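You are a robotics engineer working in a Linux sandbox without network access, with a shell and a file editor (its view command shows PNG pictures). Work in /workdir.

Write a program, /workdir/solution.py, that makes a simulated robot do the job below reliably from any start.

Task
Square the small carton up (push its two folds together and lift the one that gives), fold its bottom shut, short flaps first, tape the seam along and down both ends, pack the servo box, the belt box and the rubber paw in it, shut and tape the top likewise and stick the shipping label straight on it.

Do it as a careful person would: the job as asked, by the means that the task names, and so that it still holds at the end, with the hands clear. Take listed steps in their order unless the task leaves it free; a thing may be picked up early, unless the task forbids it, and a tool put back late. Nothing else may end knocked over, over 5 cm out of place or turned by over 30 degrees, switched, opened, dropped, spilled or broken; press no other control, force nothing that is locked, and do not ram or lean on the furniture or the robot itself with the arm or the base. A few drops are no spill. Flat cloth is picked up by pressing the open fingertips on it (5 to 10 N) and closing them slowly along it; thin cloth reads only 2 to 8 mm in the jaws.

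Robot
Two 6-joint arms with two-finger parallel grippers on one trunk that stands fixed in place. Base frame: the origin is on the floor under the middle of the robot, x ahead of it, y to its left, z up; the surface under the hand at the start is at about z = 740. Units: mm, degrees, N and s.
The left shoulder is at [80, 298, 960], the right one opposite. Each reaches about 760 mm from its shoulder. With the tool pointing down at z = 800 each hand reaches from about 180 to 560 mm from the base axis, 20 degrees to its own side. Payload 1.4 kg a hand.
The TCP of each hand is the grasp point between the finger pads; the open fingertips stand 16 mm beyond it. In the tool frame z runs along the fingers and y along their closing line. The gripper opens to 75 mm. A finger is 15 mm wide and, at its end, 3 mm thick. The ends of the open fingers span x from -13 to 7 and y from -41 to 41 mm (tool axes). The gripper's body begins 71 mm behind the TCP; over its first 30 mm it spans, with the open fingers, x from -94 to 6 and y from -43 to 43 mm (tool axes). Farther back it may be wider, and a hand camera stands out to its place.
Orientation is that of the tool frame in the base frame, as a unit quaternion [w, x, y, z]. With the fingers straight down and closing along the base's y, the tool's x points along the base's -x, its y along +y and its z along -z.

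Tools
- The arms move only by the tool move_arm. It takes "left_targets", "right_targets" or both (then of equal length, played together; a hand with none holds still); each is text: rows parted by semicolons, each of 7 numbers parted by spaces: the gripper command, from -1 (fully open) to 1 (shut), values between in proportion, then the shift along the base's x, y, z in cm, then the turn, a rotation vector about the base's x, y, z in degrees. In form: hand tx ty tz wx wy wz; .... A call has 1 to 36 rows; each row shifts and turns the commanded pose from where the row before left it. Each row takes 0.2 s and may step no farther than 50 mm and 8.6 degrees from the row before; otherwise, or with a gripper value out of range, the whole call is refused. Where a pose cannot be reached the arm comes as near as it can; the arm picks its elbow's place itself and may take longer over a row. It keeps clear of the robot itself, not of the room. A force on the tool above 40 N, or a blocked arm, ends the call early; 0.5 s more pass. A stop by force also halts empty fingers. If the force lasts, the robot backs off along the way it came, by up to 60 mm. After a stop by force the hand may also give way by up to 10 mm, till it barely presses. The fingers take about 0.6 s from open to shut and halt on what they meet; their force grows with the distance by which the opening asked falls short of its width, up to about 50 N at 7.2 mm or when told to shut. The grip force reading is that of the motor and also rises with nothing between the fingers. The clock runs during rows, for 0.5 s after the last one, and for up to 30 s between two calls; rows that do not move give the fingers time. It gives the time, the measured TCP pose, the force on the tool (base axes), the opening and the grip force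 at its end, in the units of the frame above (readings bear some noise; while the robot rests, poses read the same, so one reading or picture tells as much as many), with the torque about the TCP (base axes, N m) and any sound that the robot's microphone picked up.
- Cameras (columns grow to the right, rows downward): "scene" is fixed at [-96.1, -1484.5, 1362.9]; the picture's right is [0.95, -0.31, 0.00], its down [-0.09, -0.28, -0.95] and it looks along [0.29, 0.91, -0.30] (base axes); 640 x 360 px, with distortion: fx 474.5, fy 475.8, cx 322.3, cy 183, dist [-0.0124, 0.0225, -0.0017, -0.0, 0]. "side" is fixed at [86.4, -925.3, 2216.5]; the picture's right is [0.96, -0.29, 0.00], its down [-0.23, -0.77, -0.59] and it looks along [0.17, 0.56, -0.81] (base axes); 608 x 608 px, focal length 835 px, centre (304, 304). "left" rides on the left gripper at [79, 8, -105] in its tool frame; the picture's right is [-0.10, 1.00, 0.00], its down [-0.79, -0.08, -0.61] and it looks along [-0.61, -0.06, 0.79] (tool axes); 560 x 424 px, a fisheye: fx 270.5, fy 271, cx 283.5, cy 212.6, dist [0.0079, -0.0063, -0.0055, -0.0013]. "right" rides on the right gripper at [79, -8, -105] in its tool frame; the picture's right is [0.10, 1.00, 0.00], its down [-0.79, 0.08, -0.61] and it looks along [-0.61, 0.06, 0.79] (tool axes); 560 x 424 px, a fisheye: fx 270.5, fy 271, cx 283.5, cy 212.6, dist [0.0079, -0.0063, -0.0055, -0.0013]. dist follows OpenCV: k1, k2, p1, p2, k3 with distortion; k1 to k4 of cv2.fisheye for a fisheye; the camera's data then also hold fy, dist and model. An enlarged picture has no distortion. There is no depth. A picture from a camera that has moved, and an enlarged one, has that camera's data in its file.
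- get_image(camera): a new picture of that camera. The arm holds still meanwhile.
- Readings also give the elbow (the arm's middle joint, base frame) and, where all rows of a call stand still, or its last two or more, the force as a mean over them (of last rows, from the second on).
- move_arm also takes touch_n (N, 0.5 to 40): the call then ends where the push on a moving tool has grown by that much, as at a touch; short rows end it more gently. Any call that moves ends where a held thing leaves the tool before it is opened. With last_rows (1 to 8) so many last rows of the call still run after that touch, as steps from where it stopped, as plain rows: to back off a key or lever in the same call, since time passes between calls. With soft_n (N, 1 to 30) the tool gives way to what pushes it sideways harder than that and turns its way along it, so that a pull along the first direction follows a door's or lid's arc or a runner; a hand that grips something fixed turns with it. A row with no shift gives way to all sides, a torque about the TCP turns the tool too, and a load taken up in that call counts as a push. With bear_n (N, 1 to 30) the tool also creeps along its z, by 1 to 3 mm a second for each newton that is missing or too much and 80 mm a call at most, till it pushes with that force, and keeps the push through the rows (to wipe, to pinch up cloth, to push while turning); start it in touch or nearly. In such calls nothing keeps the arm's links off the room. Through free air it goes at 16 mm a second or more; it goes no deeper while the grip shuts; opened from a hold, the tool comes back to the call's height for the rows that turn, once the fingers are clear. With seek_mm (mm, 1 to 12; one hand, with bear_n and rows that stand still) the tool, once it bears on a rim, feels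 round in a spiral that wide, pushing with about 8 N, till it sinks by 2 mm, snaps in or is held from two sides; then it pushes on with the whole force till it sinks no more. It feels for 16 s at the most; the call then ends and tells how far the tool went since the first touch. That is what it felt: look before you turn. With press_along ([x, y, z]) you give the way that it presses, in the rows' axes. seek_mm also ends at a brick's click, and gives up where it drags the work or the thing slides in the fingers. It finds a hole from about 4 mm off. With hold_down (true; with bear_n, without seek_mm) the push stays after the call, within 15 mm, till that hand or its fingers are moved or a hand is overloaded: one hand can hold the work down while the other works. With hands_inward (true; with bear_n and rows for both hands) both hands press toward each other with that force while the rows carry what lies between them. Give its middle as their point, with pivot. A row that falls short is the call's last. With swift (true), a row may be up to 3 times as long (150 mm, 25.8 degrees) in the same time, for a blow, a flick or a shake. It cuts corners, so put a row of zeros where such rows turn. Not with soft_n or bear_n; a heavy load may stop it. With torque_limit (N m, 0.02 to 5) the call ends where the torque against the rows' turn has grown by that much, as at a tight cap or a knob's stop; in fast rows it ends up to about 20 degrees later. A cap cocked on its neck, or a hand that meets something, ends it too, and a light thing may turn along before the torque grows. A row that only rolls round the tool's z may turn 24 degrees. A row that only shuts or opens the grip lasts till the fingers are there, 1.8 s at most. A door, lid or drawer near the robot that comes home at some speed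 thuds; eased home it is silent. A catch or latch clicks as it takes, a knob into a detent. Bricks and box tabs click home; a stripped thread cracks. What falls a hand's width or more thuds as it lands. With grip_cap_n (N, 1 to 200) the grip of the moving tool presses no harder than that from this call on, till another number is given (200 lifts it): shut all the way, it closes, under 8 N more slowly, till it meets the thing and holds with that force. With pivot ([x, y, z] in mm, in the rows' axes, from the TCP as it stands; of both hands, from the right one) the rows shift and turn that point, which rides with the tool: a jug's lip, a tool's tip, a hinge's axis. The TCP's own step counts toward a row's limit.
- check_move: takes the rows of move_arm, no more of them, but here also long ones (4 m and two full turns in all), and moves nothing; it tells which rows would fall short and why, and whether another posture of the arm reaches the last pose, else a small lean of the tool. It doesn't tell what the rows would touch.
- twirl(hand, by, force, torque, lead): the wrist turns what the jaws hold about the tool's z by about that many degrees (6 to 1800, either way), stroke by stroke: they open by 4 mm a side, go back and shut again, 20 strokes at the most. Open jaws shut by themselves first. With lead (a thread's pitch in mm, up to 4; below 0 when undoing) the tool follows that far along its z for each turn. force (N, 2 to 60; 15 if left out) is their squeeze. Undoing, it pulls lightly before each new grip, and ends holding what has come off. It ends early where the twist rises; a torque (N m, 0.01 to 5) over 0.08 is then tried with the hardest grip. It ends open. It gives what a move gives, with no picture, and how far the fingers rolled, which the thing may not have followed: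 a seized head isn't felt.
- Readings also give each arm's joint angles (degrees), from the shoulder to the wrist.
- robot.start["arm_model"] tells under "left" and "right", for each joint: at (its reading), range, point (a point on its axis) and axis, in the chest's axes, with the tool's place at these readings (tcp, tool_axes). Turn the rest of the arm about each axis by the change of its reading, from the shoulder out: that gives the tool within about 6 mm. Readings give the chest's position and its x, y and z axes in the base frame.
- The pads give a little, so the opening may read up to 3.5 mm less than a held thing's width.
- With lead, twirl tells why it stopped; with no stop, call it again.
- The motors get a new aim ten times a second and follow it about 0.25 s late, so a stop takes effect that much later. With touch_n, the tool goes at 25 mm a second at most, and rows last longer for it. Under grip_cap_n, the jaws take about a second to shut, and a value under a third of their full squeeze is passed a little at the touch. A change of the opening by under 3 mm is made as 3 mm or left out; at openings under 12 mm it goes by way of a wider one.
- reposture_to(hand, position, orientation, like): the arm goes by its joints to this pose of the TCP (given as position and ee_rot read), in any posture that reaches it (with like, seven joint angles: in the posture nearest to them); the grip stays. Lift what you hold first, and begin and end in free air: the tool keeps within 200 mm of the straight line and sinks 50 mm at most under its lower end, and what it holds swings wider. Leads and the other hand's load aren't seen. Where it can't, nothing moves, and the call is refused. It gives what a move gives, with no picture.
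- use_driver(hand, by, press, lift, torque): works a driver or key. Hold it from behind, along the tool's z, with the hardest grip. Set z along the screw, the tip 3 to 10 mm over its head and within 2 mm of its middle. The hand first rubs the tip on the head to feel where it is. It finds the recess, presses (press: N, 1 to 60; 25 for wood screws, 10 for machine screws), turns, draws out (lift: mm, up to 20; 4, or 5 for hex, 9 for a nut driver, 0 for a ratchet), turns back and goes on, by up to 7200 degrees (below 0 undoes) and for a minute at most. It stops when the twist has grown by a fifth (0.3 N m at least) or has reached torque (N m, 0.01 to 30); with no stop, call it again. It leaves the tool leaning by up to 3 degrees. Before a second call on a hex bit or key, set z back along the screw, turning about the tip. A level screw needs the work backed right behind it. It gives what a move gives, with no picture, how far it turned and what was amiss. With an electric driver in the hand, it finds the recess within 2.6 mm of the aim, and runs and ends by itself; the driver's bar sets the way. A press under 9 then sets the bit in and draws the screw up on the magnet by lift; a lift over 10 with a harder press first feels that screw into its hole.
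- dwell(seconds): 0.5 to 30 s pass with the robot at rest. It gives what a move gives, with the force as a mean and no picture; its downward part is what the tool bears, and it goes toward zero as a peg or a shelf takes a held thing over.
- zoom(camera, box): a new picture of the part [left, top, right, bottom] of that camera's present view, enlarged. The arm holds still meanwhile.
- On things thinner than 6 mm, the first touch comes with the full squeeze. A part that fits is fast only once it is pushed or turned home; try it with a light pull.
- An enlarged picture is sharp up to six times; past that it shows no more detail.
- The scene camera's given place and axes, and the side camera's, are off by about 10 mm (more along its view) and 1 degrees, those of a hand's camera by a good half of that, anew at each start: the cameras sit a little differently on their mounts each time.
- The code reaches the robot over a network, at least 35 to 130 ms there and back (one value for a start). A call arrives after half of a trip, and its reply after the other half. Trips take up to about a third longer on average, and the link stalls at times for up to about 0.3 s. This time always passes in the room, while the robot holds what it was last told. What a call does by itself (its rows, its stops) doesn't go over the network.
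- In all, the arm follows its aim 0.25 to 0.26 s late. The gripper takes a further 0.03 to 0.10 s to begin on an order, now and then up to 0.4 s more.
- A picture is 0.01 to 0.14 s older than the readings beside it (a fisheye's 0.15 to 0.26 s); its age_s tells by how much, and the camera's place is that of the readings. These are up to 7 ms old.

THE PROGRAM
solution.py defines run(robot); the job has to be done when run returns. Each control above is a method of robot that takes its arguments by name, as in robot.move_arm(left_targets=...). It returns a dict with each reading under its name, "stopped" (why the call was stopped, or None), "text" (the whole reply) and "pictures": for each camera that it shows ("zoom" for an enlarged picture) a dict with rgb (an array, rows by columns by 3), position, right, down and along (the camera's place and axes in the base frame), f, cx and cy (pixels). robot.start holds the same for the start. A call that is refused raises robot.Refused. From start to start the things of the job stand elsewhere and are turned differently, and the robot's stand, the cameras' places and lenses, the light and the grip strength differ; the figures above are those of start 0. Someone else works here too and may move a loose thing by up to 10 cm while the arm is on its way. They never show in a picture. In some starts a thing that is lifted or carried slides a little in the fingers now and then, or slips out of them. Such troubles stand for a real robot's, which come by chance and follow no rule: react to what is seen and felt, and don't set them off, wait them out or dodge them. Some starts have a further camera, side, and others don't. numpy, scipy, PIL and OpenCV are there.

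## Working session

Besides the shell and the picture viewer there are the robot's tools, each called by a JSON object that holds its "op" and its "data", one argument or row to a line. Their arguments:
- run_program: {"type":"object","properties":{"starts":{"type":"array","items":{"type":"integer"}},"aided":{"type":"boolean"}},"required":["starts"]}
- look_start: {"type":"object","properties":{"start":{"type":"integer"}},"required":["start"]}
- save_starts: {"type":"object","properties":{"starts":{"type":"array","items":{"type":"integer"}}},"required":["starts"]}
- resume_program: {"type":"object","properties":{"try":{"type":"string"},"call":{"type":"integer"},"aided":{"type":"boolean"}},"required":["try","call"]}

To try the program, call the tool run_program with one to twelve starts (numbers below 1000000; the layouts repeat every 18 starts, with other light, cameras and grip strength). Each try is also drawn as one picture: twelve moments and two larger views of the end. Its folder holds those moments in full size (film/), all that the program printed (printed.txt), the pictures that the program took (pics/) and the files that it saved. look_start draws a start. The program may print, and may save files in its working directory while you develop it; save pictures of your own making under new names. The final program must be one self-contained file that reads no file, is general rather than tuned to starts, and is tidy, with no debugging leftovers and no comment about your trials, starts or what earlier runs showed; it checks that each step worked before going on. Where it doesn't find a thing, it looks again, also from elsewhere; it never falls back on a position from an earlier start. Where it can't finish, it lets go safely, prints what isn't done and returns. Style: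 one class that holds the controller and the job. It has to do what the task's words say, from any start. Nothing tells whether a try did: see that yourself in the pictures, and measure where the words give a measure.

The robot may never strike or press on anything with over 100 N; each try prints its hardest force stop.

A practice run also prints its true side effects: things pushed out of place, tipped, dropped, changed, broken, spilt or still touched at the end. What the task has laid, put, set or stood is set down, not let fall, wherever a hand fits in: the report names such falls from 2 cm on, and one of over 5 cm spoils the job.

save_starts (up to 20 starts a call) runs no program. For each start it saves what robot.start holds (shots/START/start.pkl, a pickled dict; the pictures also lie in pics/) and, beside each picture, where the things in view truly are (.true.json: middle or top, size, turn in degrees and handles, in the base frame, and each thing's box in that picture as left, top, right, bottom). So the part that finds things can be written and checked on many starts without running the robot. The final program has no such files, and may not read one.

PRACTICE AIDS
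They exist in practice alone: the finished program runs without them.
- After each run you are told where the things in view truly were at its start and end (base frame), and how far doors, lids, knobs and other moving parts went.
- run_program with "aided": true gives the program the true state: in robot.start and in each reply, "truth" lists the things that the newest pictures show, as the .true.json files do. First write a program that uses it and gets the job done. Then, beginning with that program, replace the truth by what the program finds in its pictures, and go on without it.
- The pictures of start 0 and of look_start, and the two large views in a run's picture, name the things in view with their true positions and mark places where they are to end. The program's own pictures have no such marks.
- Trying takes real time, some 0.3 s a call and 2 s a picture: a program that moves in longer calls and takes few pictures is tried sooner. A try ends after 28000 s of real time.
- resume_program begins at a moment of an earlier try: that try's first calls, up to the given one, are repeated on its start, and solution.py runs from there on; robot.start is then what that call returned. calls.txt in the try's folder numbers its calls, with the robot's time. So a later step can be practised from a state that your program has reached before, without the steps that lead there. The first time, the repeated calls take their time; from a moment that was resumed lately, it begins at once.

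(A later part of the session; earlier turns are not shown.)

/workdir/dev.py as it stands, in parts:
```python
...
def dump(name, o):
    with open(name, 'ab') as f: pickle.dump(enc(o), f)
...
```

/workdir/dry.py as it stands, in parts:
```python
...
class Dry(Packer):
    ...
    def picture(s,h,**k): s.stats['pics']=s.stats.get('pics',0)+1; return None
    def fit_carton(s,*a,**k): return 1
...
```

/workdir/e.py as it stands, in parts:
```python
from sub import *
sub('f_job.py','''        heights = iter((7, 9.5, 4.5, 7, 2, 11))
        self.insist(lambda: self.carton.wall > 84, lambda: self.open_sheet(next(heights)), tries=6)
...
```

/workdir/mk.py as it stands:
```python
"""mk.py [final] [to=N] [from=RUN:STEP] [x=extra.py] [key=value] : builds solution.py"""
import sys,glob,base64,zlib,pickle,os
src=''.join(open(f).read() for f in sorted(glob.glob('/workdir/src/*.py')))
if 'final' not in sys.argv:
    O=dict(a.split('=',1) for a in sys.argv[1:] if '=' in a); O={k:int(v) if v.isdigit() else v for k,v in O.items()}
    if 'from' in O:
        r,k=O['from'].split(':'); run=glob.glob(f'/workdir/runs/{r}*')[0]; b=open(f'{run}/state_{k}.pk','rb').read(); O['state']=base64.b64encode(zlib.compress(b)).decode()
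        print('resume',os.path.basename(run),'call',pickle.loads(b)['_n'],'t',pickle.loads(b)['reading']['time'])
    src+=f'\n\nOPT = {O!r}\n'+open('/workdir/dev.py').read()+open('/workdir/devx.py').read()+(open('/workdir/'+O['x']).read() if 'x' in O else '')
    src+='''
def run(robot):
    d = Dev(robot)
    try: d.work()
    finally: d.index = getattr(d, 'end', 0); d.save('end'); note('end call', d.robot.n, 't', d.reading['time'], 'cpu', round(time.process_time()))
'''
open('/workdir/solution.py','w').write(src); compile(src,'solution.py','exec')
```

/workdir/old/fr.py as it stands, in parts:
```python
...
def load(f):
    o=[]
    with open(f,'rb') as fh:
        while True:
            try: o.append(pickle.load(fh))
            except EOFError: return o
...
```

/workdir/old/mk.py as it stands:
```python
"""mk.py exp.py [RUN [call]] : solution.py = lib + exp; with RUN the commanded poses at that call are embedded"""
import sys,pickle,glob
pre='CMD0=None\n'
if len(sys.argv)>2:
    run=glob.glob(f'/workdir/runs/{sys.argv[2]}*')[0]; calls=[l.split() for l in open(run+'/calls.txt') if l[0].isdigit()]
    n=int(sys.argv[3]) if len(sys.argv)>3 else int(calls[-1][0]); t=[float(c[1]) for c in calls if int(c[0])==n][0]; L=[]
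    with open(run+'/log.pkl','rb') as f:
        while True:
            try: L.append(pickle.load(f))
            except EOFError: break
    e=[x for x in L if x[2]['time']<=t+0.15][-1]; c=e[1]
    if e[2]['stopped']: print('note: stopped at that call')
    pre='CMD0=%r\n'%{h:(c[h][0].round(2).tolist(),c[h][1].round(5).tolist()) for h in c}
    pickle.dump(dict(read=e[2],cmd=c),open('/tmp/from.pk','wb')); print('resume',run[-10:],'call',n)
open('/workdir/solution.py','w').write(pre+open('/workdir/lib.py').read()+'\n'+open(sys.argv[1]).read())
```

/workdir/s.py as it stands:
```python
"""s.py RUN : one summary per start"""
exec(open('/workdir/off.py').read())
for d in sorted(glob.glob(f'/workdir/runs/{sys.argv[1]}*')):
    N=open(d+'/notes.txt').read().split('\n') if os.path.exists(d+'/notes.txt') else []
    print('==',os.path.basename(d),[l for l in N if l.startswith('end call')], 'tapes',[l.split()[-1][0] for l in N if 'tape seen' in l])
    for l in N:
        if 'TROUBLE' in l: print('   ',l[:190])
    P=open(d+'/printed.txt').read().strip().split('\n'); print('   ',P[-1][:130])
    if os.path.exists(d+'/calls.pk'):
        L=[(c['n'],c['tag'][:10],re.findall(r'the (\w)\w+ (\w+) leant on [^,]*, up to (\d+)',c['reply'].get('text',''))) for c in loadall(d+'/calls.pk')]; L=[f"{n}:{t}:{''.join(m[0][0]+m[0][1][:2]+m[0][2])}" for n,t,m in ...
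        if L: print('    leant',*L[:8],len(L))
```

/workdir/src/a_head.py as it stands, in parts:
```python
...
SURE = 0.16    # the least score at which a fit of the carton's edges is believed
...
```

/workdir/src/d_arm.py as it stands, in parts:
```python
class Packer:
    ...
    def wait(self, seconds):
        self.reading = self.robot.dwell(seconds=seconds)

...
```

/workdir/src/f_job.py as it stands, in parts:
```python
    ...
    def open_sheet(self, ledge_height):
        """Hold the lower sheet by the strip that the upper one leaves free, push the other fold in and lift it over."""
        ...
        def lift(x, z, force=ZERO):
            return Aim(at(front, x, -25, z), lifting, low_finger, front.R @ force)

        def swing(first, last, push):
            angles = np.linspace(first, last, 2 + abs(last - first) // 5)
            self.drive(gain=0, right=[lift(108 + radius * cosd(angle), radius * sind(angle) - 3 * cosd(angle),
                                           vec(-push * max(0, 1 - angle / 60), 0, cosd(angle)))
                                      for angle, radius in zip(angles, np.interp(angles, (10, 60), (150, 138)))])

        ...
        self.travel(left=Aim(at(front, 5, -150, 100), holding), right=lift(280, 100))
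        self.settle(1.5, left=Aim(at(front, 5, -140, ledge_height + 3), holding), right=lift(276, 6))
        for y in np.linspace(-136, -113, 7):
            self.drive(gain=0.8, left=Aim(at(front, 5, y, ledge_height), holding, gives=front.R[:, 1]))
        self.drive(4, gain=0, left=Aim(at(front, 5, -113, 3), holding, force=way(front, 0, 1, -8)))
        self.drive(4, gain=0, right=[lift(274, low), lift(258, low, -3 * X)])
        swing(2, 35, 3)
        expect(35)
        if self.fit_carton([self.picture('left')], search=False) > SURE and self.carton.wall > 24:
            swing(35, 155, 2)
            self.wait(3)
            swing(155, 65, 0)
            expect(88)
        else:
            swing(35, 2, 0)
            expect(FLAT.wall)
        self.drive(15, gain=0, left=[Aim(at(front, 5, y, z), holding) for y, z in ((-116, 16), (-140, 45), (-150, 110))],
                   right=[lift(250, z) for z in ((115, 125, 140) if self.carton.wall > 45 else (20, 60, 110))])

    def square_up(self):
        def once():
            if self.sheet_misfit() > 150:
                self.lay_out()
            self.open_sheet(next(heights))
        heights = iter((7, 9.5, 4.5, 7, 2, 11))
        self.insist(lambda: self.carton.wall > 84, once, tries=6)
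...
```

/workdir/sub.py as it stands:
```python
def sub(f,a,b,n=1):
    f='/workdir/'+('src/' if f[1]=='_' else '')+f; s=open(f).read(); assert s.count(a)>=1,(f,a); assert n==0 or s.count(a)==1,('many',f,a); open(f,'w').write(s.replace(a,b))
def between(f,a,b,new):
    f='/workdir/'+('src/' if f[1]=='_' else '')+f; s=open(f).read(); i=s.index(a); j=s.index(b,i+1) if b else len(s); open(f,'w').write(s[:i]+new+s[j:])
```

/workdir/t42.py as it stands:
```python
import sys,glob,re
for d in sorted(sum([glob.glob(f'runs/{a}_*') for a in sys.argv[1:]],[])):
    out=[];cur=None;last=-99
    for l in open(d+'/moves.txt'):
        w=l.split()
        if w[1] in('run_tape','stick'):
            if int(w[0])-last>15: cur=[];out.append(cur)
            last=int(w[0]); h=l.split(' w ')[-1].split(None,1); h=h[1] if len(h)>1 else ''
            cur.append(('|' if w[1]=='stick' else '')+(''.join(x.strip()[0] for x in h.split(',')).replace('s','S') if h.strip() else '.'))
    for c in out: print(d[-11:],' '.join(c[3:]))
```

View /workdir/runs/087_start102/film.png

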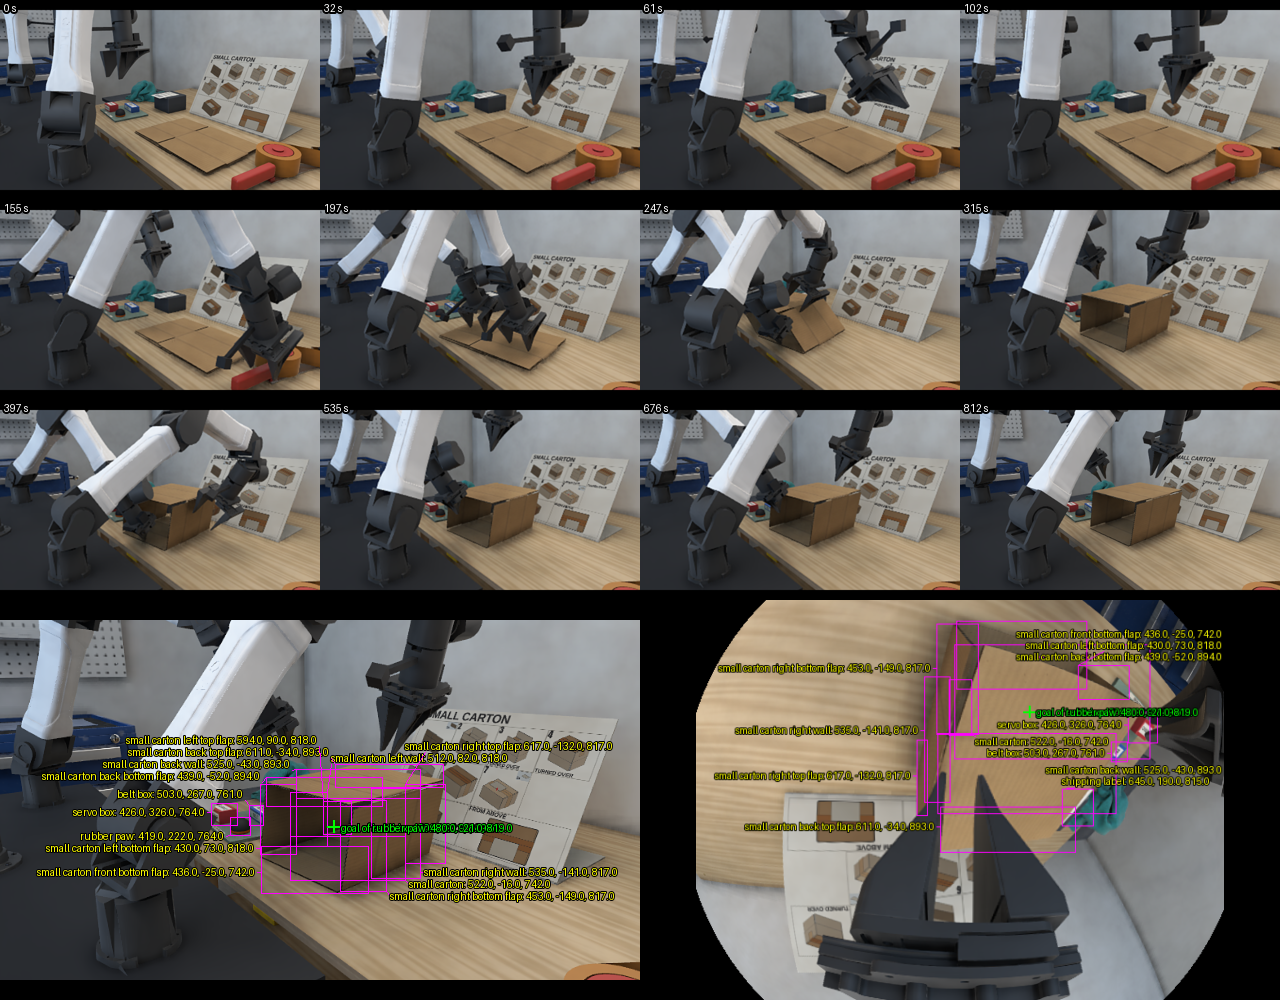

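```bash
cd /workdir && for d in runs/08[3-7]_*; do echo -n "$(basename $d) "; awk '/== 3 /{f=1} /== 4 /{f=0} f&&/ carton /{for(i=1;i<=NF;i++){if($i=="fit")a=$(i+4); if($i=="true")b=$(i+4)}; printf "%s/%s ",a,b}' $d/notes.txt | cut -c1-80; echo; done | grep -v '^$'; grep -n "" runs/087_start102/moves.txt | sed -n 80,104p | cut -c1-260
```

```text
083_start54 / 26/28 56/57 49/72 92/92 
083_start55 / 26/28 87/89 
083_start57 / 28/30 89/89 
083_start60 / 28/29 89/89 
083_start61 / 29/30 89/89 
083_start62 / 30/30 89/89 
083_start63 / 27/29 89/89 
083_start64 / 30/32 89/89 
083_start65 / 28/30 89/89 
083_start66 / 29/30 89/89 
083_start69 / 27/29 89/89 
083_start71 / 28/29 89/89 
084_start72 / 27/28 87/87 
085_start73 / 27/29 89/89 
085_start74 / 28/30 89/89 
085_start76 / 27/28 87/87 
085_start77 / 29/31 88/89 
085_start78 / 28/30 89/89 
085_start80 / 28/27 89/89 
085_start83 / 30/29 89/89 
085_start85 / 30/32 89/89 
085_start86 / 28/30 89/89 
085_start87 / 28/30 89/89 
085_start88 / 28/29 90/89 
085_start89 / 29/30 89/89 
086_start100 / 27/29 89/89 
086_start74 / 28/30 89/89 
086_start80 / 28/29 89/89 
086_start85 / 30/31 85/89 
086_start86 / 29/29 89/89 
086_start93 / 26/28 86/86 
086_start97 / 29/30 89/89 
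086_start99 / 30/31 89/89 
087_start101 / 28/30 89/89 
087_start102 / 26/28 80/81 35/81 82/81 35/81 82/81 35/81 82/81 80/81 35/80 83/80 78/80 78/80 
087_start103 / 29/30 88/89 
087_start69 / 27/30 89/89 
087_start85 / 27/28 78/78 42/78 84/92 
087_start86 / 29/31 89/89 
087_start87 / 28/29 89/89 
087_start93 / 27/29 88/89 
80:175 open_sheet | l at 351 -42 749 miss -1 3 -4 lag -1 2 -3 0 0 0 F -0 -0 1 w 0.0 | r at 508 -294 750 miss -5 3 -4 lag -4 2 -3 0 0 0 F 0 -1 1 w 74.8 
81:176 open_sheet | l at 349 -40 746 miss 0 1 -1 lag -1 3 -4 0 0 0 F 0 -1 1 w 0.0 | r at 503 -292 743 miss -0 2 3 lag -4 4 -0 0 0 0 F 8 -4 0 w 74.8 
82:177 open_sheet | l at 350 -39 745 miss -0 -0 -0 lag -1 3 -4 0 0 0 F 0 -0 2 w 0.0 | r at 503 -291 743 miss 0 1 3 lag -4 4 2 0 0 0 F 3 -0 -1 w 74.8 
83:178 open_sheet | l at 350 -39 745 miss -0 -0 -0 lag -1 3 -4 0 0 0 F 1 -2 1 w 0.0 | r at 502 -290 743 miss 1 -0 3 lag -2 4 4 0 0 0 F -2 -0 0 w 74.8 
84:179 open_sheet | l at 351 -39 744 miss 3 -0 -2 lag -1 3 -5 0 0 0 F -2 2 3 w 0.0 
85:180 open_sheet | l at 352 -38 743 miss 6 0 -1 lag -1 2 -7 0 0 0 F -5 3 4 w 0.0 
86:181 open_sheet | l at 353 -39 744 miss 8 2 -2 lag -1 2 -8 0 0 0 F -4 2 5 w 0.0 
87:182 open_sheet | l at 356 -40 743 miss 9 3 -1 lag -1 3 -9 0 0 0 F -4 1 6 w 0.0 
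88:183 open_sheet | l at 359 -40 743 miss 10 3 -1 lag -1 5 -9 0 0 0 F -7 2 7 w 0.0 
89:184 open_sheet | l at 359 -40 743 miss 13 4 -1 lag -2 6 -10 0 0 0 F -7 0 8 w 0.0 
90:185 FAILED a move ended early: stopped in row 1 (left hand): the force on the tool passed its limit at 40 N (the readings are from after the stop); the commanded pose is now the measured one
91:187 withdraw | l at 345 -30 837 miss 4 -6 11 lag 0 0 0 0 0 0 F 0 -0 -1 w 16.0 
92:189 withdraw | r at 496 -272 855 miss 3 -2 7 lag 0 0 0 0 0 0 F 1 -0 -1 w 74.8 
93:196 open_sheet | l at 354 -38 756 miss 1 1 -2 lag 1 1 -2 0 0 0 F 0 -0 2 w 0.0 | r at 512 -286 751 miss 0 -0 -5 lag 0 -0 -4 0 0 0 F 3 0 0 w 74.8 
94:197 open_sheet | l at 356 -37 755 miss -0 0 -1 lag 1 1 -3 0 0 0 F -0 -1 2 w 0.0 | r at 514 -286 749 miss -2 -0 -3 lag -1 -1 -6 0 0 0 F -2 0 1 w 74.8 
95:198 open_sheet | l at 356 -37 755 miss -0 -0 -1 lag 1 1 -3 0 0 0 F 0 -1 1 w 0.0 | r at 513 -286 746 miss -1 -0 0 lag -2 -1 -6 0 0 0 F 0 0 0 w 74.8 
96:199 open_sheet | l at 359 -34 749 miss 1 -2 2 lag 1 -1 -2 0 0 0 F -0 0 1 w 0.0 
97:200 open_sheet | l at 361 -34 749 miss 2 -2 2 lag 2 -2 0 0 0 0 F -2 1 0 w 0.0 
98:201 open_sheet | l at 366 -35 751 miss 1 0 0 lag 2 -2 1 0 0 0 F -3 3 1 w 0.0 
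99:202 open_sheet | l at 370 -35 751 miss 1 0 -0 lag 1 -2 0 0 0 0 F -1 2 1 w 0.0 
100:203 open_sheet | l at 374 -34 752 miss 1 0 -1 lag 1 -2 -0 0 0 0 F -2 2 1 w 0.0 
101:204 open_sheet | l at 377 -33 751 miss 2 0 0 lag 1 -2 -0 0 0 0 F -2 2 1 w 0.0 
102:205 open_sheet | l at 381 -33 752 miss 2 1 -1 lag 1 -2 -1 0 0 0 F -2 1 1 w 0.0 
103:206 open_sheet | l at 378 -32 744 miss 4 -1 -1 lag 1 -2 -1 0 0 0 F -4 0 12 w 0.0 
104:207 open_sheet | r at 509 -263 742 miss 0 -6 -1 lag -2 -1 -6 0 0 0 F 4 -3 4 w 75.2 
```

```bash
cd /workdir && for r in 087_start102 087_start85 087_start103 086_start93; do echo $r; n=$(grep -m1 -n "== 3" runs/$r/notes.txt >/dev/null; awk '/== 3 /{f=1} f&&/ carton 0/{print $1; exit}' runs/$r/notes.txt); awk -v n=$n '$1>=n-3 && $1<=n+7' runs/$r/moves.txt | cut -c1-200; done; sed -n '/def drive/,/def settle/p' src/d_arm.py
```

```text
087_start102
92 open_sheet | l at 332 -70 744 miss 1 -0 -1 lag 1 2 -3 0 0 0 F -2 1 9 w 0.0 
93 open_sheet | r at 479 -300 743 miss -2 4 -2 lag -2 4 -3 0 0 0 F 5 -6 3 w 74.8 
94 open_sheet | r at 481 -277 809 miss -12 12 12 lag -2 4 -3 0 0 0 F 3 -3 -1 w 75.2 
96 open_sheet | r at 423 -58 836 miss -9 30 -35 lag -2 4 -3 0 0 0 F 2 -10 17 w 74.8 
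98 open_sheet | r at 454 -204 864 miss 1 -3 0 lag -2 4 -3 0 0 0 F -1 1 1 w 74.8 
99 open_sheet | l at 297 -73 839 miss -0 -5 11 lag 1 2 -3 0 0 0 F -0 2 -2 w 0.0 | r at 473 -283 875 miss 2 -5 5 lag -2 4 -3 0 0 0 F -6 1 -2 w 74.8 
087_start85
95 open_sheet | l at 324 -74 745 miss 2 1 -2 lag -0 1 -4 0 0 0 F -3 -2 11 w 0.0 
96 open_sheet | r at 471 -302 740 miss -2 2 1 lag -1 5 -5 0 0 0 F 5 -6 3 w 75.0 
97 open_sheet | r at 473 -280 808 miss -11 12 12 lag -1 5 -5 0 0 0 F 2 -4 -1 w 75.0 
99 open_sheet | r at 412 -62 833 miss -4 31 -32 lag -1 5 -5 0 0 0 F 1 -11 18 w 75.0 
101 open_sheet | r at 446 -203 861 miss 2 -8 3 lag -1 5 -5 0 0 0 F -4 1 -1 w 75.0 
102 open_sheet | l at 291 -77 838 miss 0 -4 12 lag -0 1 -4 0 0 0 F 0 0 -1 w 0.0 | r at 465 -285 875 miss 2 -7 5 lag -1 5 -5 0 0 0 F -4 0 -0 w 75.0 
087_start103
95 open_sheet | l at 325 -79 743 miss 1 -1 0 lag 1 -1 -2 0 0 0 F -2 1 9 w 0.0 
96 open_sheet | r at 468 -309 741 miss -0 2 0 lag 0 3 -1 0 0 0 F 4 -4 2 w 75.1 
97 open_sheet | r at 471 -283 812 miss -11 8 8 lag 0 3 -1 0 0 0 F 8 -4 -2 w 75.1 
99 open_sheet | r at 412 -71 834 miss -6 33 -33 lag 0 3 -1 0 0 0 F 4 -10 18 w 75.1 
101 open_sheet | r at 447 -213 869 miss 0 -4 -5 lag 0 3 -1 0 0 0 F -2 0 0 w 75.1 
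102 open_sheet | l at 290 -85 840 miss -1 -3 10 lag 1 -1 -2 0 0 0 F 0 -0 -2 w 0.0 | r at 477 -294 881 miss -12 -5 -1 lag 0 3 -1 0 0 0 F -7 1 -3 w 75.1 
086_start93
103 open_sheet | l at 338 -56 744 miss 2 -1 -1 lag 0 -1 -4 0 0 0 F -3 0 12 w 0.0 
104 open_sheet | r at 460 -294 740 miss 0 -2 1 lag -3 0 -7 0 0 0 F 0 -2 1 w 75.0 
105 open_sheet | r at 462 -276 807 miss -6 12 14 lag -3 0 -7 0 0 0 F 4 -4 -2 w 75.0 
107 open_sheet | r at 426 -55 834 miss -1 32 -33 lag -3 0 -7 0 0 0 F -4 -12 17 w 75.0 
109 open_sheet | r at 447 -202 859 miss 1 -3 5 lag -3 0 -7 0 0 0 F 3 2 -0 w 75.0 
110 open_sheet | l at 304 -58 837 miss -0 -3 13 lag 0 -1 -4 0 0 0 F 1 0 -2 w 0.0 | r at 455 -286 870 miss 4 -2 10 lag -3 0 -7 0 0 0 F -2 -1 -1 w 75.0 
    def drive(self, step=12, swing=5, gain=0.5, turn_gain=0.0, **aims):
        """Move hands in straight lines to an aim or through a list of aims, and learn how far they lag behind."""
        aims = {hand: aim if isinstance(aim, list) else [aim] for hand, aim in aims.items()}
        commands = {hand: [self.command(hand, aim) for aim in path] for hand, path in aims.items()}
        self.play({hand: [pose for pose, _ in path] for hand, path in commands.items()}, step, swing)
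        misses = {}
        for hand, path in aims.items():
            aim, pose, as_asked = path[-1], self.pose(hand), commands[hand][-1][1]
            self.busy[hand] = aim.force.any() or len(self.load[hand]) > 0
            misses[hand] = aim.p - at(pose, *aim.tip)
            self.lag[hand] = self.lag[hand] + np.r_[gain * (misses[hand] - aim.gives * (misses[hand] @ aim.gives)),
                                                    turn_gain * as_asked * rotvec(aim.R @ pose.R.T)]
            self.lag[hand] = np.clip(self.lag[hand], -vec(25, 25, 25, 8, 8, 8), vec(25, 25, 25, 8, 8, 8))
        return misses

    def settle(self, within=2.0, step=15, turn_gain=0.0, **aims):
```

```bash
cd /workdir && cat t16.py; python3 t16.py 087_start102 93 101; python3 t16.py 087_start103 93 101 | head -30; grep -n "" runs/087_start102/calls.txt | sed -n 94,104p | cut -c1-1500
```

```text
exec(open('off.py').read())
d=rundir(sys.argv[1])
for c in loadall(d+'/calls.pk'):
    if int(sys.argv[2])<=c['n']<=int(sys.argv[3]) and c['name'] in('move_arm','dwell'):
        r=c['reply']; print(c['n'],*[f"{h[0]} {r[h+'_position']} F {r[h+'_wrist_force']} w {r[h+'_width']} ff {r[h+'_finger_force']}" for h in HANDS if h+'_targets' in c['args']],r.get('heard') or '',r['stopped'] or '')
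93 r [477.0, -278.0, 778.0] F [4.9, -6.3, 3.3] w 74.8 ff 0.7  
94 r [477.8, -253.7, 842.4] F [3.2, -3.4, -1.3] w 75.2 ff 1.6  
96 r [423.9, -32.9, 871.6] F [2.3, -10.3, 17.0] w 74.8 ff 0.5  
97  
98 r [453.0, -181.4, 898.9] F [-1.2, 1.1, 0.6] w 74.8 ff 0.1  
99 l [288.0, -80.7, 849.4] F [-0.1, 1.6, -1.8] w 0.0 ff 42.2 r [471.5, -261.8, 910.7] F [-6.0, 0.8, -1.7] w 74.8 ff 0.1  
100 l [334.5, 17.5, 1060.2] F [-0.4, -0.4, -0.9] w 0.0 ff 42.0  
101 r [379.2, -178.6, 1058.6] F [3.0, -0.4, 1.4] w 0.0 ff 42.8  
93 l [329.6, -51.0, 756.6] F [-3.0, 1.7, 0.7] w 0.0 ff 43.4  
94 l [333.0, -51.0, 756.7] F [-2.4, 4.0, 0.8] w 0.0 ff 43.5  
95 l [333.1, -50.1, 753.1] F [-2.1, 1.3, 8.6] w 0.0 ff 42.8  
96 r [486.3, -260.6, 773.8] F [4.4, -3.9, 1.7] w 75.1 ff 0.0  
97 r [485.9, -232.7, 845.9] F [7.8, -4.3, -2.3] w 75.1 ff 0.3  
99 r [413.4, -11.1, 872.3] F [3.5, -9.8, 17.6] w 75.1 ff 0.0  
100  
101 r [457.5, -161.0, 904.1] F [-1.9, 0.1, 0.1] w 75.1 ff 0.1  
94:94 240.9 s move_arm
95:95 241.0 s get_image
96:96 247.3 s move_arm
97:97 250.9 s dwell
98:98 255.6 s move_arm
99:99 259.0 s move_arm
100:100 262.7 s move_arm
101:101 266.7 s move_arm
102:102 266.8 s get_image
103:103 266.9 s get_image
104:104 280.3 s move_arm
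```

```bash
cd /workdir && python3 - <<'E'
from sub import *
sub('f_job.py','''        if self.fit_carton([self.picture('left')], search=False) > SURE and self.carton.wall > 24:
            swing(35, 155, 2)
            self.wait(3)
            swing(155, 65, 0)
''','''        if carton.wall > 45 or self.fit_carton([self.picture('left')], search=False) > SURE and self.carton.wall > 24:
            swing(35, 155, 2)
            self.wait(3)
            swing(155, 80, 0)
''')
sub('f_job.py','''                   right=[lift(250, z) for z in ((115, 125, 140) if self.carton.wall > 45 else (20, 60, 110))])
''','''                   right=[lift(x, z) for x, z in (((175, 142), (215, 142), (250, 140)) if self.carton.wall > 45 else
                                                  ((250, 20), (250, 60), (250, 110)))])
''')
sub('f_job.py','''            self.open_sheet(next(heights))
''','''            self.open_sheet(9 if self.carton.wall > 45 else next(heights))
''')
E
python3 mk.py && python3 dry.py 425 -70 3 | tail; python3 dry.py 400 -100 3 | tail -4;  python3 dry.py 440 -20 3 | tail -4; grep -h "^bench" runs/08[5-7]*/notes.txt | cut -c1-20 | sort | uniq -c; grep -h "s2 wall" runs/08[5-7]*/notes.txt | sed 's/.*\[/[/' | sort | awk 'NR%2'
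```

```text
[425. -70.] 
[ 400. -100.] 
[440. -20.] 
      2 bench [ 425. -100.] 
      2 bench [ 430. -115.] 
      1 bench [ 440. -100.] 
      1 bench [405. -90.] gu
     18 bench [425. -70.] gu
      1 bench [425. -75.] gu
      1 bench [430. -70.] gu
      1 bench [435. -70.] gu
      1 bench [440. -70.] gu
[429.0, -102.0, 742.0] -84.0 0
[433.0, -86.0, 742.0] -78.0 0
[437.0, -82.0, 742.0] -79.0 0
[442.0, -50.0, 742.0] -83.0 0
[444.0, -37.0, 742.0] -83.0 0
[448.0, -25.0, 742.0] -74.0 0
[449.0, -23.0, 742.0] -74.0 0
[449.0, -23.0, 742.0] -76.0 0
[452.0, -30.0, 742.0] -77.0 0
[454.0, -45.0, 742.0] -77.0 0
[455.0, -53.0, 742.0] -75.0 0
[459.0, -83.0, 742.0] -80.0 0
[513.0, -4.0, 742.0] -103.0 0
[519.0, -22.0, 742.0] -100.0 0
```

```bash
cd /workdir && python3 mk.py from=087_start102:3 to=7 && cat dev.py | head -80
```

```text
resume 087_start102 call 79 t 208.7


# ======================= development wrapper (never part of the final program) =======================
import base64, pickle, time, traceback, zlib
np.set_printoptions(precision=1, suppress=True, linewidth=200)
def enc(o):
    if isinstance(o, tuple) and hasattr(o, '_fields'): return {'__nt': type(o).__name__, 'v': [enc(x) for x in o]}
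    if isinstance(o, SimpleNamespace): return {'__ns': enc(vars(o))}
    if isinstance(o, dict): return {k: enc(v) for k, v in o.items()}
    if isinstance(o, (list, tuple)): return type(o)(enc(x) for x in o)
    return o
def dec(o):
    if isinstance(o, dict):
        if '__nt' in o: return globals()[o['__nt']](*[dec(x) for x in o['v']])
        if '__ns' in o: return SimpleNamespace(**dec(o['__ns']))
        return {k: dec(v) for k, v in o.items()}
    if isinstance(o, (list, tuple)): return type(o)(dec(x) for x in o)
    return o
def dump(name, o):
    with open(name, 'ab') as f: pickle.dump(enc(o), f)
class Proxy:
    def __init__(s, robot): s.r = robot; s.start = robot.start; s.Refused = robot.Refused; s.n = 0; s.truth = {}; s.fresh = []; s.up(robot.start); s.tag = ''
    def up(s, r):
        if r.get('truth') is not None:
            s.fresh = r['truth']
            for t in r['truth']: s.truth[t['name'].replace('small carton ', '')] = t
    def __getattr__(s, name):
        def call(**k):
            r = getattr(s.r, name)(**k); s.n += 1; s.up(r); s.last = r
            dump('calls.pk', dict(n=s.n, name=name, tag=s.tag, args=k, reply={a: b for a, b in r.items() if a not in ('pictures', 'truth')}))
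            return r
        return call
def note(*a):
    with open('notes.txt', 'a') as f: print(*a, file=f)
class Base(Packer):
    def __init__(s, robot):
        robot = Proxy(robot)
        if 'right_position' not in robot.start: robot.start = robot.r.dwell(seconds=0.5); extra = 1
        else: extra = 0
        super().__init__(robot); s.index = 0
        if OPT.get('state'):
            st = dec(pickle.loads(zlib.decompress(base64.b64decode(OPT['state'])))); robot.n = st.pop('_n') + extra; robot.truth = st.pop('_truth'); s.__dict__.update(st); s.held = {}; vars(s).pop('put_back', 0)
    def save(s, name):
        st = {k: v for k, v in vars(s).items() if k not in ('robot', 'views', 'points', 'held', 'to_pack')}; st['reading'] = {k: v for k, v in s.reading.items() if k not in ('pictures', 'truth')}
        st['_n'] = s.robot.n; st['_truth'] = s.robot.truth; dump(f'state_{name}.pk', st)
    def picture(s, hand, **k):
        v = super().picture(hand, **k)
        dump('views.pk', dict(n=s.robot.n, tag=s.robot.tag, view={k: x for k, x in vars(v).items() if k not in ('rgb', 'tint', 'edges')} | {'clear': cv2.imencode('.png', v.clear)[1]}, truth=s.robot.fresh, carton=s.carton)); v.n = s.robot.n
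        return v
    def shot(s, name, target=None, w=100, cam='scene'):
        """a debugging picture from a fixed camera"""
        if OPT.get('dry'): return
        if 'fixed' not in vars(s): s.fixed = {}
        if cam not in s.fixed: s.fixed[cam] = {k: v for k, v in s.robot.get_image(camera=cam)['pictures'][cam].items() if k != 'rgb'}
        c = s.fixed[cam]; d = (vec(420, -70, 850) if target is None else target) - c['position']; W, H = (640, 360) if cam == 'scene' else (608, 608)
        u = vec(d @ c['right'], d @ c['down']) / (d @ c['along']) * c['f'] + (c['cx'], c['cy']); w = min(W / 2, w * c['f'] / (d @ c['along']) * 3.3); b = np.r_[u - (w, w * H / W), u + (w, w * H / W)]
        b[[0, 2]] += max(0, -b[0]) - max(0, b[2] - W); b[[1, 3]] += max(0, -b[1]) - max(0, b[3] - H)
        cv2.imwrite(f'{s.robot.n:03d}_{name}.jpg', s.robot.zoom(camera=cam, box=[int(x) for x in np.clip(b, 0, [W, H, W, H])])['pictures']['zoom']['rgb'][:, :, ::-1]); note(s.robot.n, name, s.true_line())
    def true_line(s):
        T = s.robot.truth; g = lambda k: round(T[k]['now']) if k in T else '?'; c = T.get('small carton', {})
        return f"wall {g('left wall')} " + ' '.join(e[0] + ' ' + ' '.join(str(g(f'{w} {e} flap')) for w in ('left', 'right', 'front', 'back')) for e in ('bottom', 'top')) + f" {c.get('centre')} {c.get('yaw')} {c.get('tilt')}"
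    def steps(s):
        def wrapped(i, name, step):
            def go():
                s.robot.tag = name; s.index = i; s.save(str(i)); note(f'== {i} {name} call {s.robot.n} t {s.reading["time"]} cpu {time.process_time():.0f}')
                try: return step()
                except BaseException: note(traceback.format_exc()); raise
            return go
        L = [(n, wrapped(i, n, f)) for i, (n, f) in enumerate(super().steps())]
        s.end = min(len(L), OPT.get('to', 99) + 1)
        return L[s.index:s.end]
```

```bash
cd /workdir && python3 - <<'E'
import pickle
f=open('runs/087_start102/state_3.pk','rb'); a=pickle.load(f); b=pickle.load(f); pickle.dump(b,open('runs/087_start102/state_3b.pk','wb')); print(b['_n'],b['index'])
E
python3 mk.py from=087_start102:3b to=7
```

```text
224 3
resume 087_start102 call 224 t 520.2
```

{"op": "resume_program", "data": {
  "try": "087_start102",
  "call": 224,
  "aided": true
}}

```text
start 102: the program ran to its end; ended at 1137 s after 234 calls; force stops 1, the hardest at 40 N; side effects: none; picture: runs/088_start102/film.png
truly, at the start (base frame, mm): small carton middle [504.0, -74.0, 742.0], turned -90.0 degrees; servo box middle [426.0, 326.0, 764.0], turned -92.0 degrees; small carton inside top [462.0, -74.0, 818.0], turned -90.0 degrees; belt box middle [503.0, 267.0, 761.0], turned -97.0 degrees; rubber paw middle [419.0, 222.0, 764.0], turned 85.0 degrees; shipping label middle [645.0, 190.0, 815.0], turned -92.0 degrees; small carton left bottom flap middle [422.0, -39.0, 748.0], turned to 0.0 degrees (shut 90.0, open 0.0); small carton front bottom flap middle [418.0, -74.0, 742.0], turned to 0.0 degrees (shut 90.0, open 0.0); shop rag middle [133.0, 772.0, 961.0], its own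 corners [[243.0, 658.0, 961.0], [249.0, 876.0, 961.0], [29.0, 882.0, 961.0], [23.0, 664.0, 961.0]], 100% lying open; small carton back bottom flap middle [417.0, -224.0, 751.0], turned to 0.0 degrees (shut 90.0, open 0.0); small carton left wall middle [504.0, -39.0, 748.0], turned to 2.0 degrees (shut 90.0, open 0.0); top tool chest drawer middle [-50.0, 617.0, 872.0], slid to 0.0 (shut 0.0, open 375.0); small carton right bottom flap middle [421.0, -259.0, 744.0], turned to -0.0 degrees (shut 90.0, open 0.0); small carton back wall middle [504.0, -224.0, 751.0], turned to 178.0 degrees (shut 90.0, open 0.0); second tool chest drawer middle [-50.0, 617.0, 779.0], slid to 0.0 (shut 0.0, open 375.0); small carton right wall middle [504.0, -259.0, 744.0], turned to 2.0 degrees (shut 90.0, open 0.0)
truly, at the end (base frame, mm): small carton middle [387.0, -146.0, 864.0], turned -33.0 degrees; servo box middle [426.0, 326.0, 764.0], turned -92.0 degrees; small carton inside top [429.0, -82.0, 906.0], turned -33.0 degrees; belt box middle [503.0, 267.0, 761.0], turned -97.0 degrees; rubber paw middle [419.0, 222.0, 764.0], turned 85.0 degrees; shipping label middle [645.0, 190.0, 815.0], turned -92.0 degrees; small carton front bottom flap middle [404.0, -121.0, 936.0], turned to 51.4 degrees (shut 90.0, open 0.0); small carton left bottom flap middle [369.0, -44.0, 904.0], turned to 96.7 degrees (shut 90.0, open 0.0); small carton back bottom flap middle [461.0, -46.0, 936.0], turned to 51.0 degrees (shut 90.0, open 0.0); small carton left wall middle [338.0, -22.0, 864.0], turned to 87.4 degrees (shut 90.0, open 0.0); small carton right bottom flap middle [495.0, -123.0, 903.0], turned to 97.4 degrees (shut 90.0, open 0.0); small carton back wall middle [477.0, -21.0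, 864.0], turned to 92.6 degrees (shut 90.0, open 0.0); small carton right wall middle [526.0, -144.0, 864.0], turned to 87.4 degrees (shut 90.0, open 0.0); small carton left top flap middle [338.0, -22.0, 782.0], turned to -1.3 degrees (shut 90.0, open 0.0); small carton front top flap middle [388.0, -145.0, 778.0], turned to 1.4 degrees (shut 90.0, open 0.0); small carton back top flap middle [476.0, -22.0, 778.0], turned to 1.1 degrees (shut 90.0, open 0.0)
truly, parts that move: small carton left bottom flap turns from 90 (shut) to 0 (open) degrees: 0 at the start, 0 to 165.9 on the way, 96.7 at the end; small carton front bottom flap turns from 90 (shut) to 0 (open) degrees: 0 at the start, -20.5 to 90.5 on the way, 51.4 at the end; small carton back bottom flap turns from 90 (shut) to 0 (open) degrees: 0 at the start, -12.9 to 90.5 on the way, 51 at the end; small carton left wall turns from 90 (shut) to 0 (open) degrees: 2 at the start, 2 to 135 on the way, 87.4 at the end; top tool chest drawer slides from 0 (shut) to 375 (open) mm: 0 at the start, 0 to 0 on the way, 0 at the end; small carton right bottom flap turns from 90 (shut) to 0 (open) degrees: -0 at the start, -2.8 to 166.6 on the way, 97.4 at the end; small carton back wall turns from 90 (shut) to 0 (open) degrees: 178 at the start, 45 to 178 on the way, 92.6 at the end; second tool chest drawer slides from 0 (shut) to 375 (open) mm: 0 at the start, 0 to 0 on the way, 0 at the end
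The carton is packed, taped and labelled.
```

```bash
cd /workdir && cut -c1-170 runs/088_start102/notes.txt | head -24; python3 s.py 087 | cut -c1-260; grep -B6 -A4 TROUBLE runs/087_start85/notes.txt | cut -c1-200; grep -B3 -A3 TROUBLE runs/087_start87/notes.txt | cut -c1-200
```

```text
== 3 square the carton up call 224 t 520.2 cpu 2
248   carton 0.20 guess 493 -11 -81 88 -3 -1 -4 2 fit 496 1 -82 82 1 -2 -6 6 true 508 -18 -84 92 0 -0 -0 -1 z 742 17.1s
270   carton 0.19 guess 495 9 -82 88 1 -2 -6 6 fit 499 -2 -81 88 -2 -3 -6 8 true 510 -15 -83 92 0 -0 -0 -1 z 742 21.4s
271 s3 wall 92 b 0 0 0 -1 t -2 0 1 -1 [510.0, -18.0, 742.0] -83.0 0
== 4 stand it on its top call 271 t 635.3 cpu 43
287   carton 0.24 guess 420 -65 -48 88 -2 -3 -6 8 fit 424 -67 -49 91 -4 -3 -3 3 true 434 -70 -50 92 0 -0 0 -1 z 742 14.0s
301   carton 0.25 guess 417 -82 -150 91 -4 -3 -3 3 fit 408 -64 -143 86 -3 0 0 -3 true 418 -66 -143 86 0 -1 0 -1 z 864 5.7s
302 s4 wall 86 b 0 -1 0 -1 t -1 0 1 -1 [376.0, -2.0, 864.0] -143.0 90
== 5 turn the carton to shut its bottom call 302 t 732.5 cpu 64
316   carton 0.22 guess 425 -70 -37 86 -3 0 0 -3 fit 427 -78 -37 88 0 -3 2 -2 true 437 -78 -38 86 0 -0 0 -1 z 864 21.9s
317 s5 wall 86 b 0 0 0 -1 t -1 0 1 -1 [385.0, -135.0, 864.0] -38.0 90
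== 6 fold the short flaps of the bottom call 317 t 764.4 cpu 86
351   carton 0.21 guess 427 -78 -37 88 48 -3 -5 -5 fit 424 -85 -46 94 55 -1 -4 -8 true 436 -85 -46 92 51 2 -7 -2 z 864 17.6s
375   carton 0.22 guess 424 -85 -46 94 55 48 -4 -8 fit 425 -89 -49 93 54 48 -7 -6 true 432 -90 -49 91 51 50 -7 -1 z 864 16.0s
399   carton 0.23 guess 425 -89 -49 93 98 98 -7 -6 fit 424 -93 -48 91 99 100 -6 -7 true 432 -92 -48 89 97 98 -7 -1 z 864 29.1s
400 s6 wall 89 b 97 98 -7 -1 t -1 0 2 0 [374.0, -143.0, 864.0] -48.0 90
== 7 fold the long flaps of the bottom call 400 t 971.5 cpu 151
416   carton 0.23 guess 425 -70 -34 91 99 100 -6 -7 fit 425 -73 -33 87 97 100 -5 -8 true 434 -72 -33 87 97 97 -7 -1 z 864 14.0s
437   carton 0.28 guess 425 -73 -33 87 97 100 -5 48 fit 423 -76 -34 87 95 98 -2 50 true 432 -81 -34 87 97 97 -3 51 z 864 6.2s
457   carton 0.31 guess 423 -76 -34 87 95 98 48 50 fit 423 -78 -33 87 95 98 52 49 true 432 -84 -33 87 97 97 51 51 z 864 8.7s
458 s7 wall 87 b 97 97 51 51 t -1 0 1 1 [387.0, -146.0, 864.0] -33.0 90
end call 458 t 1128.2 cpu 182
== 087_start101 ['end call 844 t 1851.7 cpu 176'] tapes ['T', 'T']
    752   TROUBLE a move ended early: the right hand has lost what it held ['once', 'bring_gun_back', 'run_rows']
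    The carton is packed, taped and labelled.
== 087_start102 ['end call 364 t 812.0 cpu 180'] tapes []
    185   TROUBLE a move ended early: stopped in row 1 (left hand): the force on the tool passed its limit at 40 N (the readings are from after the stop); the commanded ['once', 'open_sheet', 'r
    216   TROUBLE 6 tries did not do it ['attempt', 'square_up']
    362   TROUBLE 6 tries did not do it ['attempt', 'again', 'square_up']
    Not done: square the carton up; stand it on its top; turn the carton to shut its bottom; fold the short flaps of the bottom; fold 
== 087_start103 ['end call 817 t 1773.7 cpu 202'] tapes ['T', 'T']
    The carton is packed, taped and labelled.
== 087_start69 ['end call 899 t 1961.2 cpu 290'] tapes ['T', 'F', 'T']
    The carton is packed, taped and labelled.
== 087_start85 ['end call 871 t 1835.7 cpu 213'] tapes ['T', 'T']
    533   TROUBLE the rubber paw is not in the jaws ['attempt', 'put_in', 'take_item']
    The carton is packed, taped and labelled.
== 087_start86 ['end call 941 t 2107.0 cpu 275'] tapes ['F', 'T', 'T']
    303   TROUBLE a move ended early: the right hand has lost what it held ['travel', 'follow', 'run_rows']
    The carton is packed, taped and labelled.
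== 087_start87 ['end call 855 t 1771.3 cpu 188'] tapes ['T', 'T']
    494   TROUBLE a move ended early: the left hand has lost what it held ['put_in', 'take_item', 'run_rows']
    The carton is packed, taped and labelled.
== 087_start93 ['end call 903 t 1998.0 cpu 232'] tapes ['F', 'T', 'T']
    324   TROUBLE the tape gun has slid in the jaws ['run_tape', 'gun_in_hand', 'gun_in_hand']
    409   TROUBLE a move ended early: the right hand has lost what it held ['travel', 'follow', 'run_rows']
    The carton is packed, taped and labelled.
497   spot belt box True 343 241 748 69.0 (90, 40, 26) ([338.0, 256.0, 761.0], 73.0, 0)
501   spot belt box True 347 242 748 69.0 (90, 40, 26) ([338.0, 256.0, 761.0], 73.0, 0)
517   spot belt box True 413 -80 748 48.0 (90, 40, 26) ([427.0, -62.0, 764.0], 50.0, 1)
521   carton 0.26 guess 386 -56 -133 91 -3 1 3 -1 fit 384 -54 -133 91 -2 2 3 -2 true 400 -38 -131 93 -0 1 1 -0 z 790 9.1s
524   spot rubber paw True 436 266 748 48.0 (44, 44, 33) ([429.0, 286.0, 764.0], -105.0, 0)
528   spot rubber paw True 439 266 748 81.0 (44, 44, 33) ([429.0, 286.0, 764.0], -105.0, 0)
533   TROUBLE the rubber paw is not in the jaws ['attempt', 'put_in', 'take_item']
538   spot rubber paw True 380 231 748 -45.0 (44, 44, 33) ([372.0, 247.0, 764.0], -106.0, 0)
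542   spot rubber paw True 383 233 748 60.0 (44, 44, 33) ([372.0, 247.0, 764.0], -106.0, 0)
559   spot rubber paw True 371 -41 776 15.0 (44, 44, 33) ([383.0, -26.0, 792.0], -134.0, 0)
563   carton 0.28 guess 384 -54 -133 91 -2 2 3 -2 fit 384 -55 -133 91 -3 2 3 -2 true 400 -38 -131 93 -0 1 1 -0 z 790 6.5s
482   carton 0.27 guess 384 -54 -133 92 1 1 3 0 fit 381 -49 -131 92 0 1 2 -3 true 387 -50 -132 93 0 0 1 -2 z 790 5.0s
485   spot belt box True 451 241 748 -90.0 (90, 40, 26) ([460.0, 244.0, 761.0], -91.0, 0)
489   spot belt box True 454 241 748 87.0 (90, 40, 26) ([460.0, 244.0, 761.0], -91.0, 0)
494   TROUBLE a move ended early: the left hand has lost what it held ['put_in', 'take_item', 'run_rows']
499   spot belt box True 452 241 748 87.0 (90, 40, 26) ([458.0, 242.0, 761.0], -95.0, 0)
503   spot belt box True 452 239 748 84.0 (90, 40, 26) ([458.0, 242.0, 761.0], -95.0, 0)
520   spot belt box True 410 -73 748 51.0 (90, 40, 26) ([413.0, -72.0, 765.0], -131.0, 0)
```

```bash
cd /workdir && python3 t16.py 087_start87 489 496; awk '$1>=488 && $1<=510' runs/087_start87/moves.txt | cut -c1-200;  python3 t16.py 087_start87 503 512; grep -n -i "tape\|sealed" runs/087_start69/notes.txt | cut -c1-200; python3 t42.py 087 | cut -c1-250 | grep -A4 t69
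```

```text
490 l [457.9, 223.4, 813.8] F [-0.8, 0.3, 0.8] w 61.0 ff 0.1  
491 l [458.0, 223.2, 781.8] F [0.7, 0.7, 0.7] w 61.0 ff 0.1  
492 l [458.0, 223.2, 771.9] F [-0.9, -0.4, 1.6] w 61.0 ff 0.1  
493 l [456.0, 221.7, 770.7] F [-3.1, -0.7, 2.0] w 41.8 ff 16.8  
494 l [450.5, 221.7, 831.2] F [-1.3, -0.1, -2.2] w 28.5 ff 0.0  stopped in row 7 (left hand): the held thing left the tool; the commanded pose is now the measured one
495 l [450.2, 221.5, 831.0] F [0.3, 0.6, -0.1] w 44.4 ff 0.0  
496 l [443.7, 227.7, 929.3] F [-0.7, -0.3, -1.8] w 44.4 ff 0.0  
488 take_item | l at 451 223 861 miss 1 0 1 lag -2 1 -5 0 1 0 F 0 0 1 w 61.0 
490 take_item | l at 454 223 814 miss -1 -1 0 lag -3 1 -5 -0 0 -0 F -1 0 1 w 61.0 
491 lower | l at 454 223 782 miss -1 -0 -0 lag -4 0 -5 -0 0 -0 F 1 1 1 w 61.0 
492 lower | l at 454 223 772 miss -1 -0 -0 lag -4 0 -5 -0 0 -0 F -1 -0 2 w 61.0 
494 FAILED a move ended early: the left hand has lost what it held
496 withdraw | l at 442 224 914 miss 2 1 6 lag 0 0 0 0 0 0 F -1 -0 -2 w 44.4 
501 take_item | l at 452 224 868 miss -1 -0 -6 lag -1 -0 -5 0 0 -0 F -0 0 1 w 60.7 
502 take_item | l at 451 224 861 miss 0 -1 1 lag -1 -1 -4 0 0 -0 F -0 0 1 w 60.7 
504 take_item | l at 452 222 815 miss -2 -1 -1 lag -3 -1 -5 0 0 -0 F 0 -0 1 w 60.7 
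505 take_item | l at 450 221 813 miss 1 0 1 lag -2 -1 -4 0 0 -0 F -2 0 2 w 60.7 
506 lower | l at 451 221 783 miss -1 0 -1 lag -2 -1 -5 0 0 -0 F -1 -1 1 w 60.7 
507 lower | l at 451 221 772 miss -0 0 0 lag -3 -1 -5 0 0 -0 F 0 -0 2 w 60.7 
509 take_item | l at 445 221 870 miss 6 0 12 lag -3 -1 -5 0 0 -0 F 1 -1 -2 w 40.3 
504 l [456.6, 221.9, 815.1] F [0.4, -0.3, 0.7] w 60.7 ff 0.0  
505 l [454.2, 221.1, 813.1] F [-1.5, 0.1, 1.7] w 60.7 ff 0.0  
506 l [455.5, 221.0, 782.8] F [-0.8, -0.8, 1.3] w 60.7 ff 0.0  
507 l [455.1, 220.7, 771.4] F [0.2, -0.1, 1.7] w 60.7 ff 0.0  
508 l [454.4, 220.2, 770.7] F [0.7, 1.1, 1.8] w 42.2 ff 17.8  
509 l [449.0, 220.8, 870.4] F [1.2, -0.7, -2.3] w 40.3 ff 18.3  
510 l [377.3, -71.8, 976.4] F [1.2, -1.3, -0.1] w 40.3 ff 17.7  
511 l [377.2, -71.9, 976.2] F [-1.6, 1.1, -0.7] w 40.3 ff 17.7  
512 l [376.8, -72.5, 975.7] F [0.0, -0.2, 0.1] w 40.3 ff 18.2  
6:== 1 lay the tape gun ready call 48 t 141.9 cpu 37
34:== 8 tape the bottom call 278 t 618.3 cpu 89
40:360   tape seen True True
80:== 16 tape the top call 661 t 1457.5 cpu 246
87:738   tape seen False False
93:821   tape seen True True
101:== 18 put the tape gun back call 884 t 1930.5 cpu 283
087_start69 |. |r . r . . . . r r r r r r r r r . . . . |. |. |r r r . S . .
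087_start69 |. |r . r . . . . r r r r . . Sr r . . . . . |. |r r r . S . .
087_start69 |r . r . . . . r r r r r r r r r . . . . |. |r . r . . S . .
087_start85 |. |r . r . r . . r r r r rr r r r r . . . . |. |r . r . . S . .
087_start85 |. |r . . r . . . r r r r r rr r r r . . . . |. |r . r Sr . .
087_start86 |. |r . r r . . . r r r r r r r r r . . . . |. |r . r . . S . .
087_start86 |. |r . r . . . . r r r r rr r r r r . . . . |. |r . r . . S . .
```

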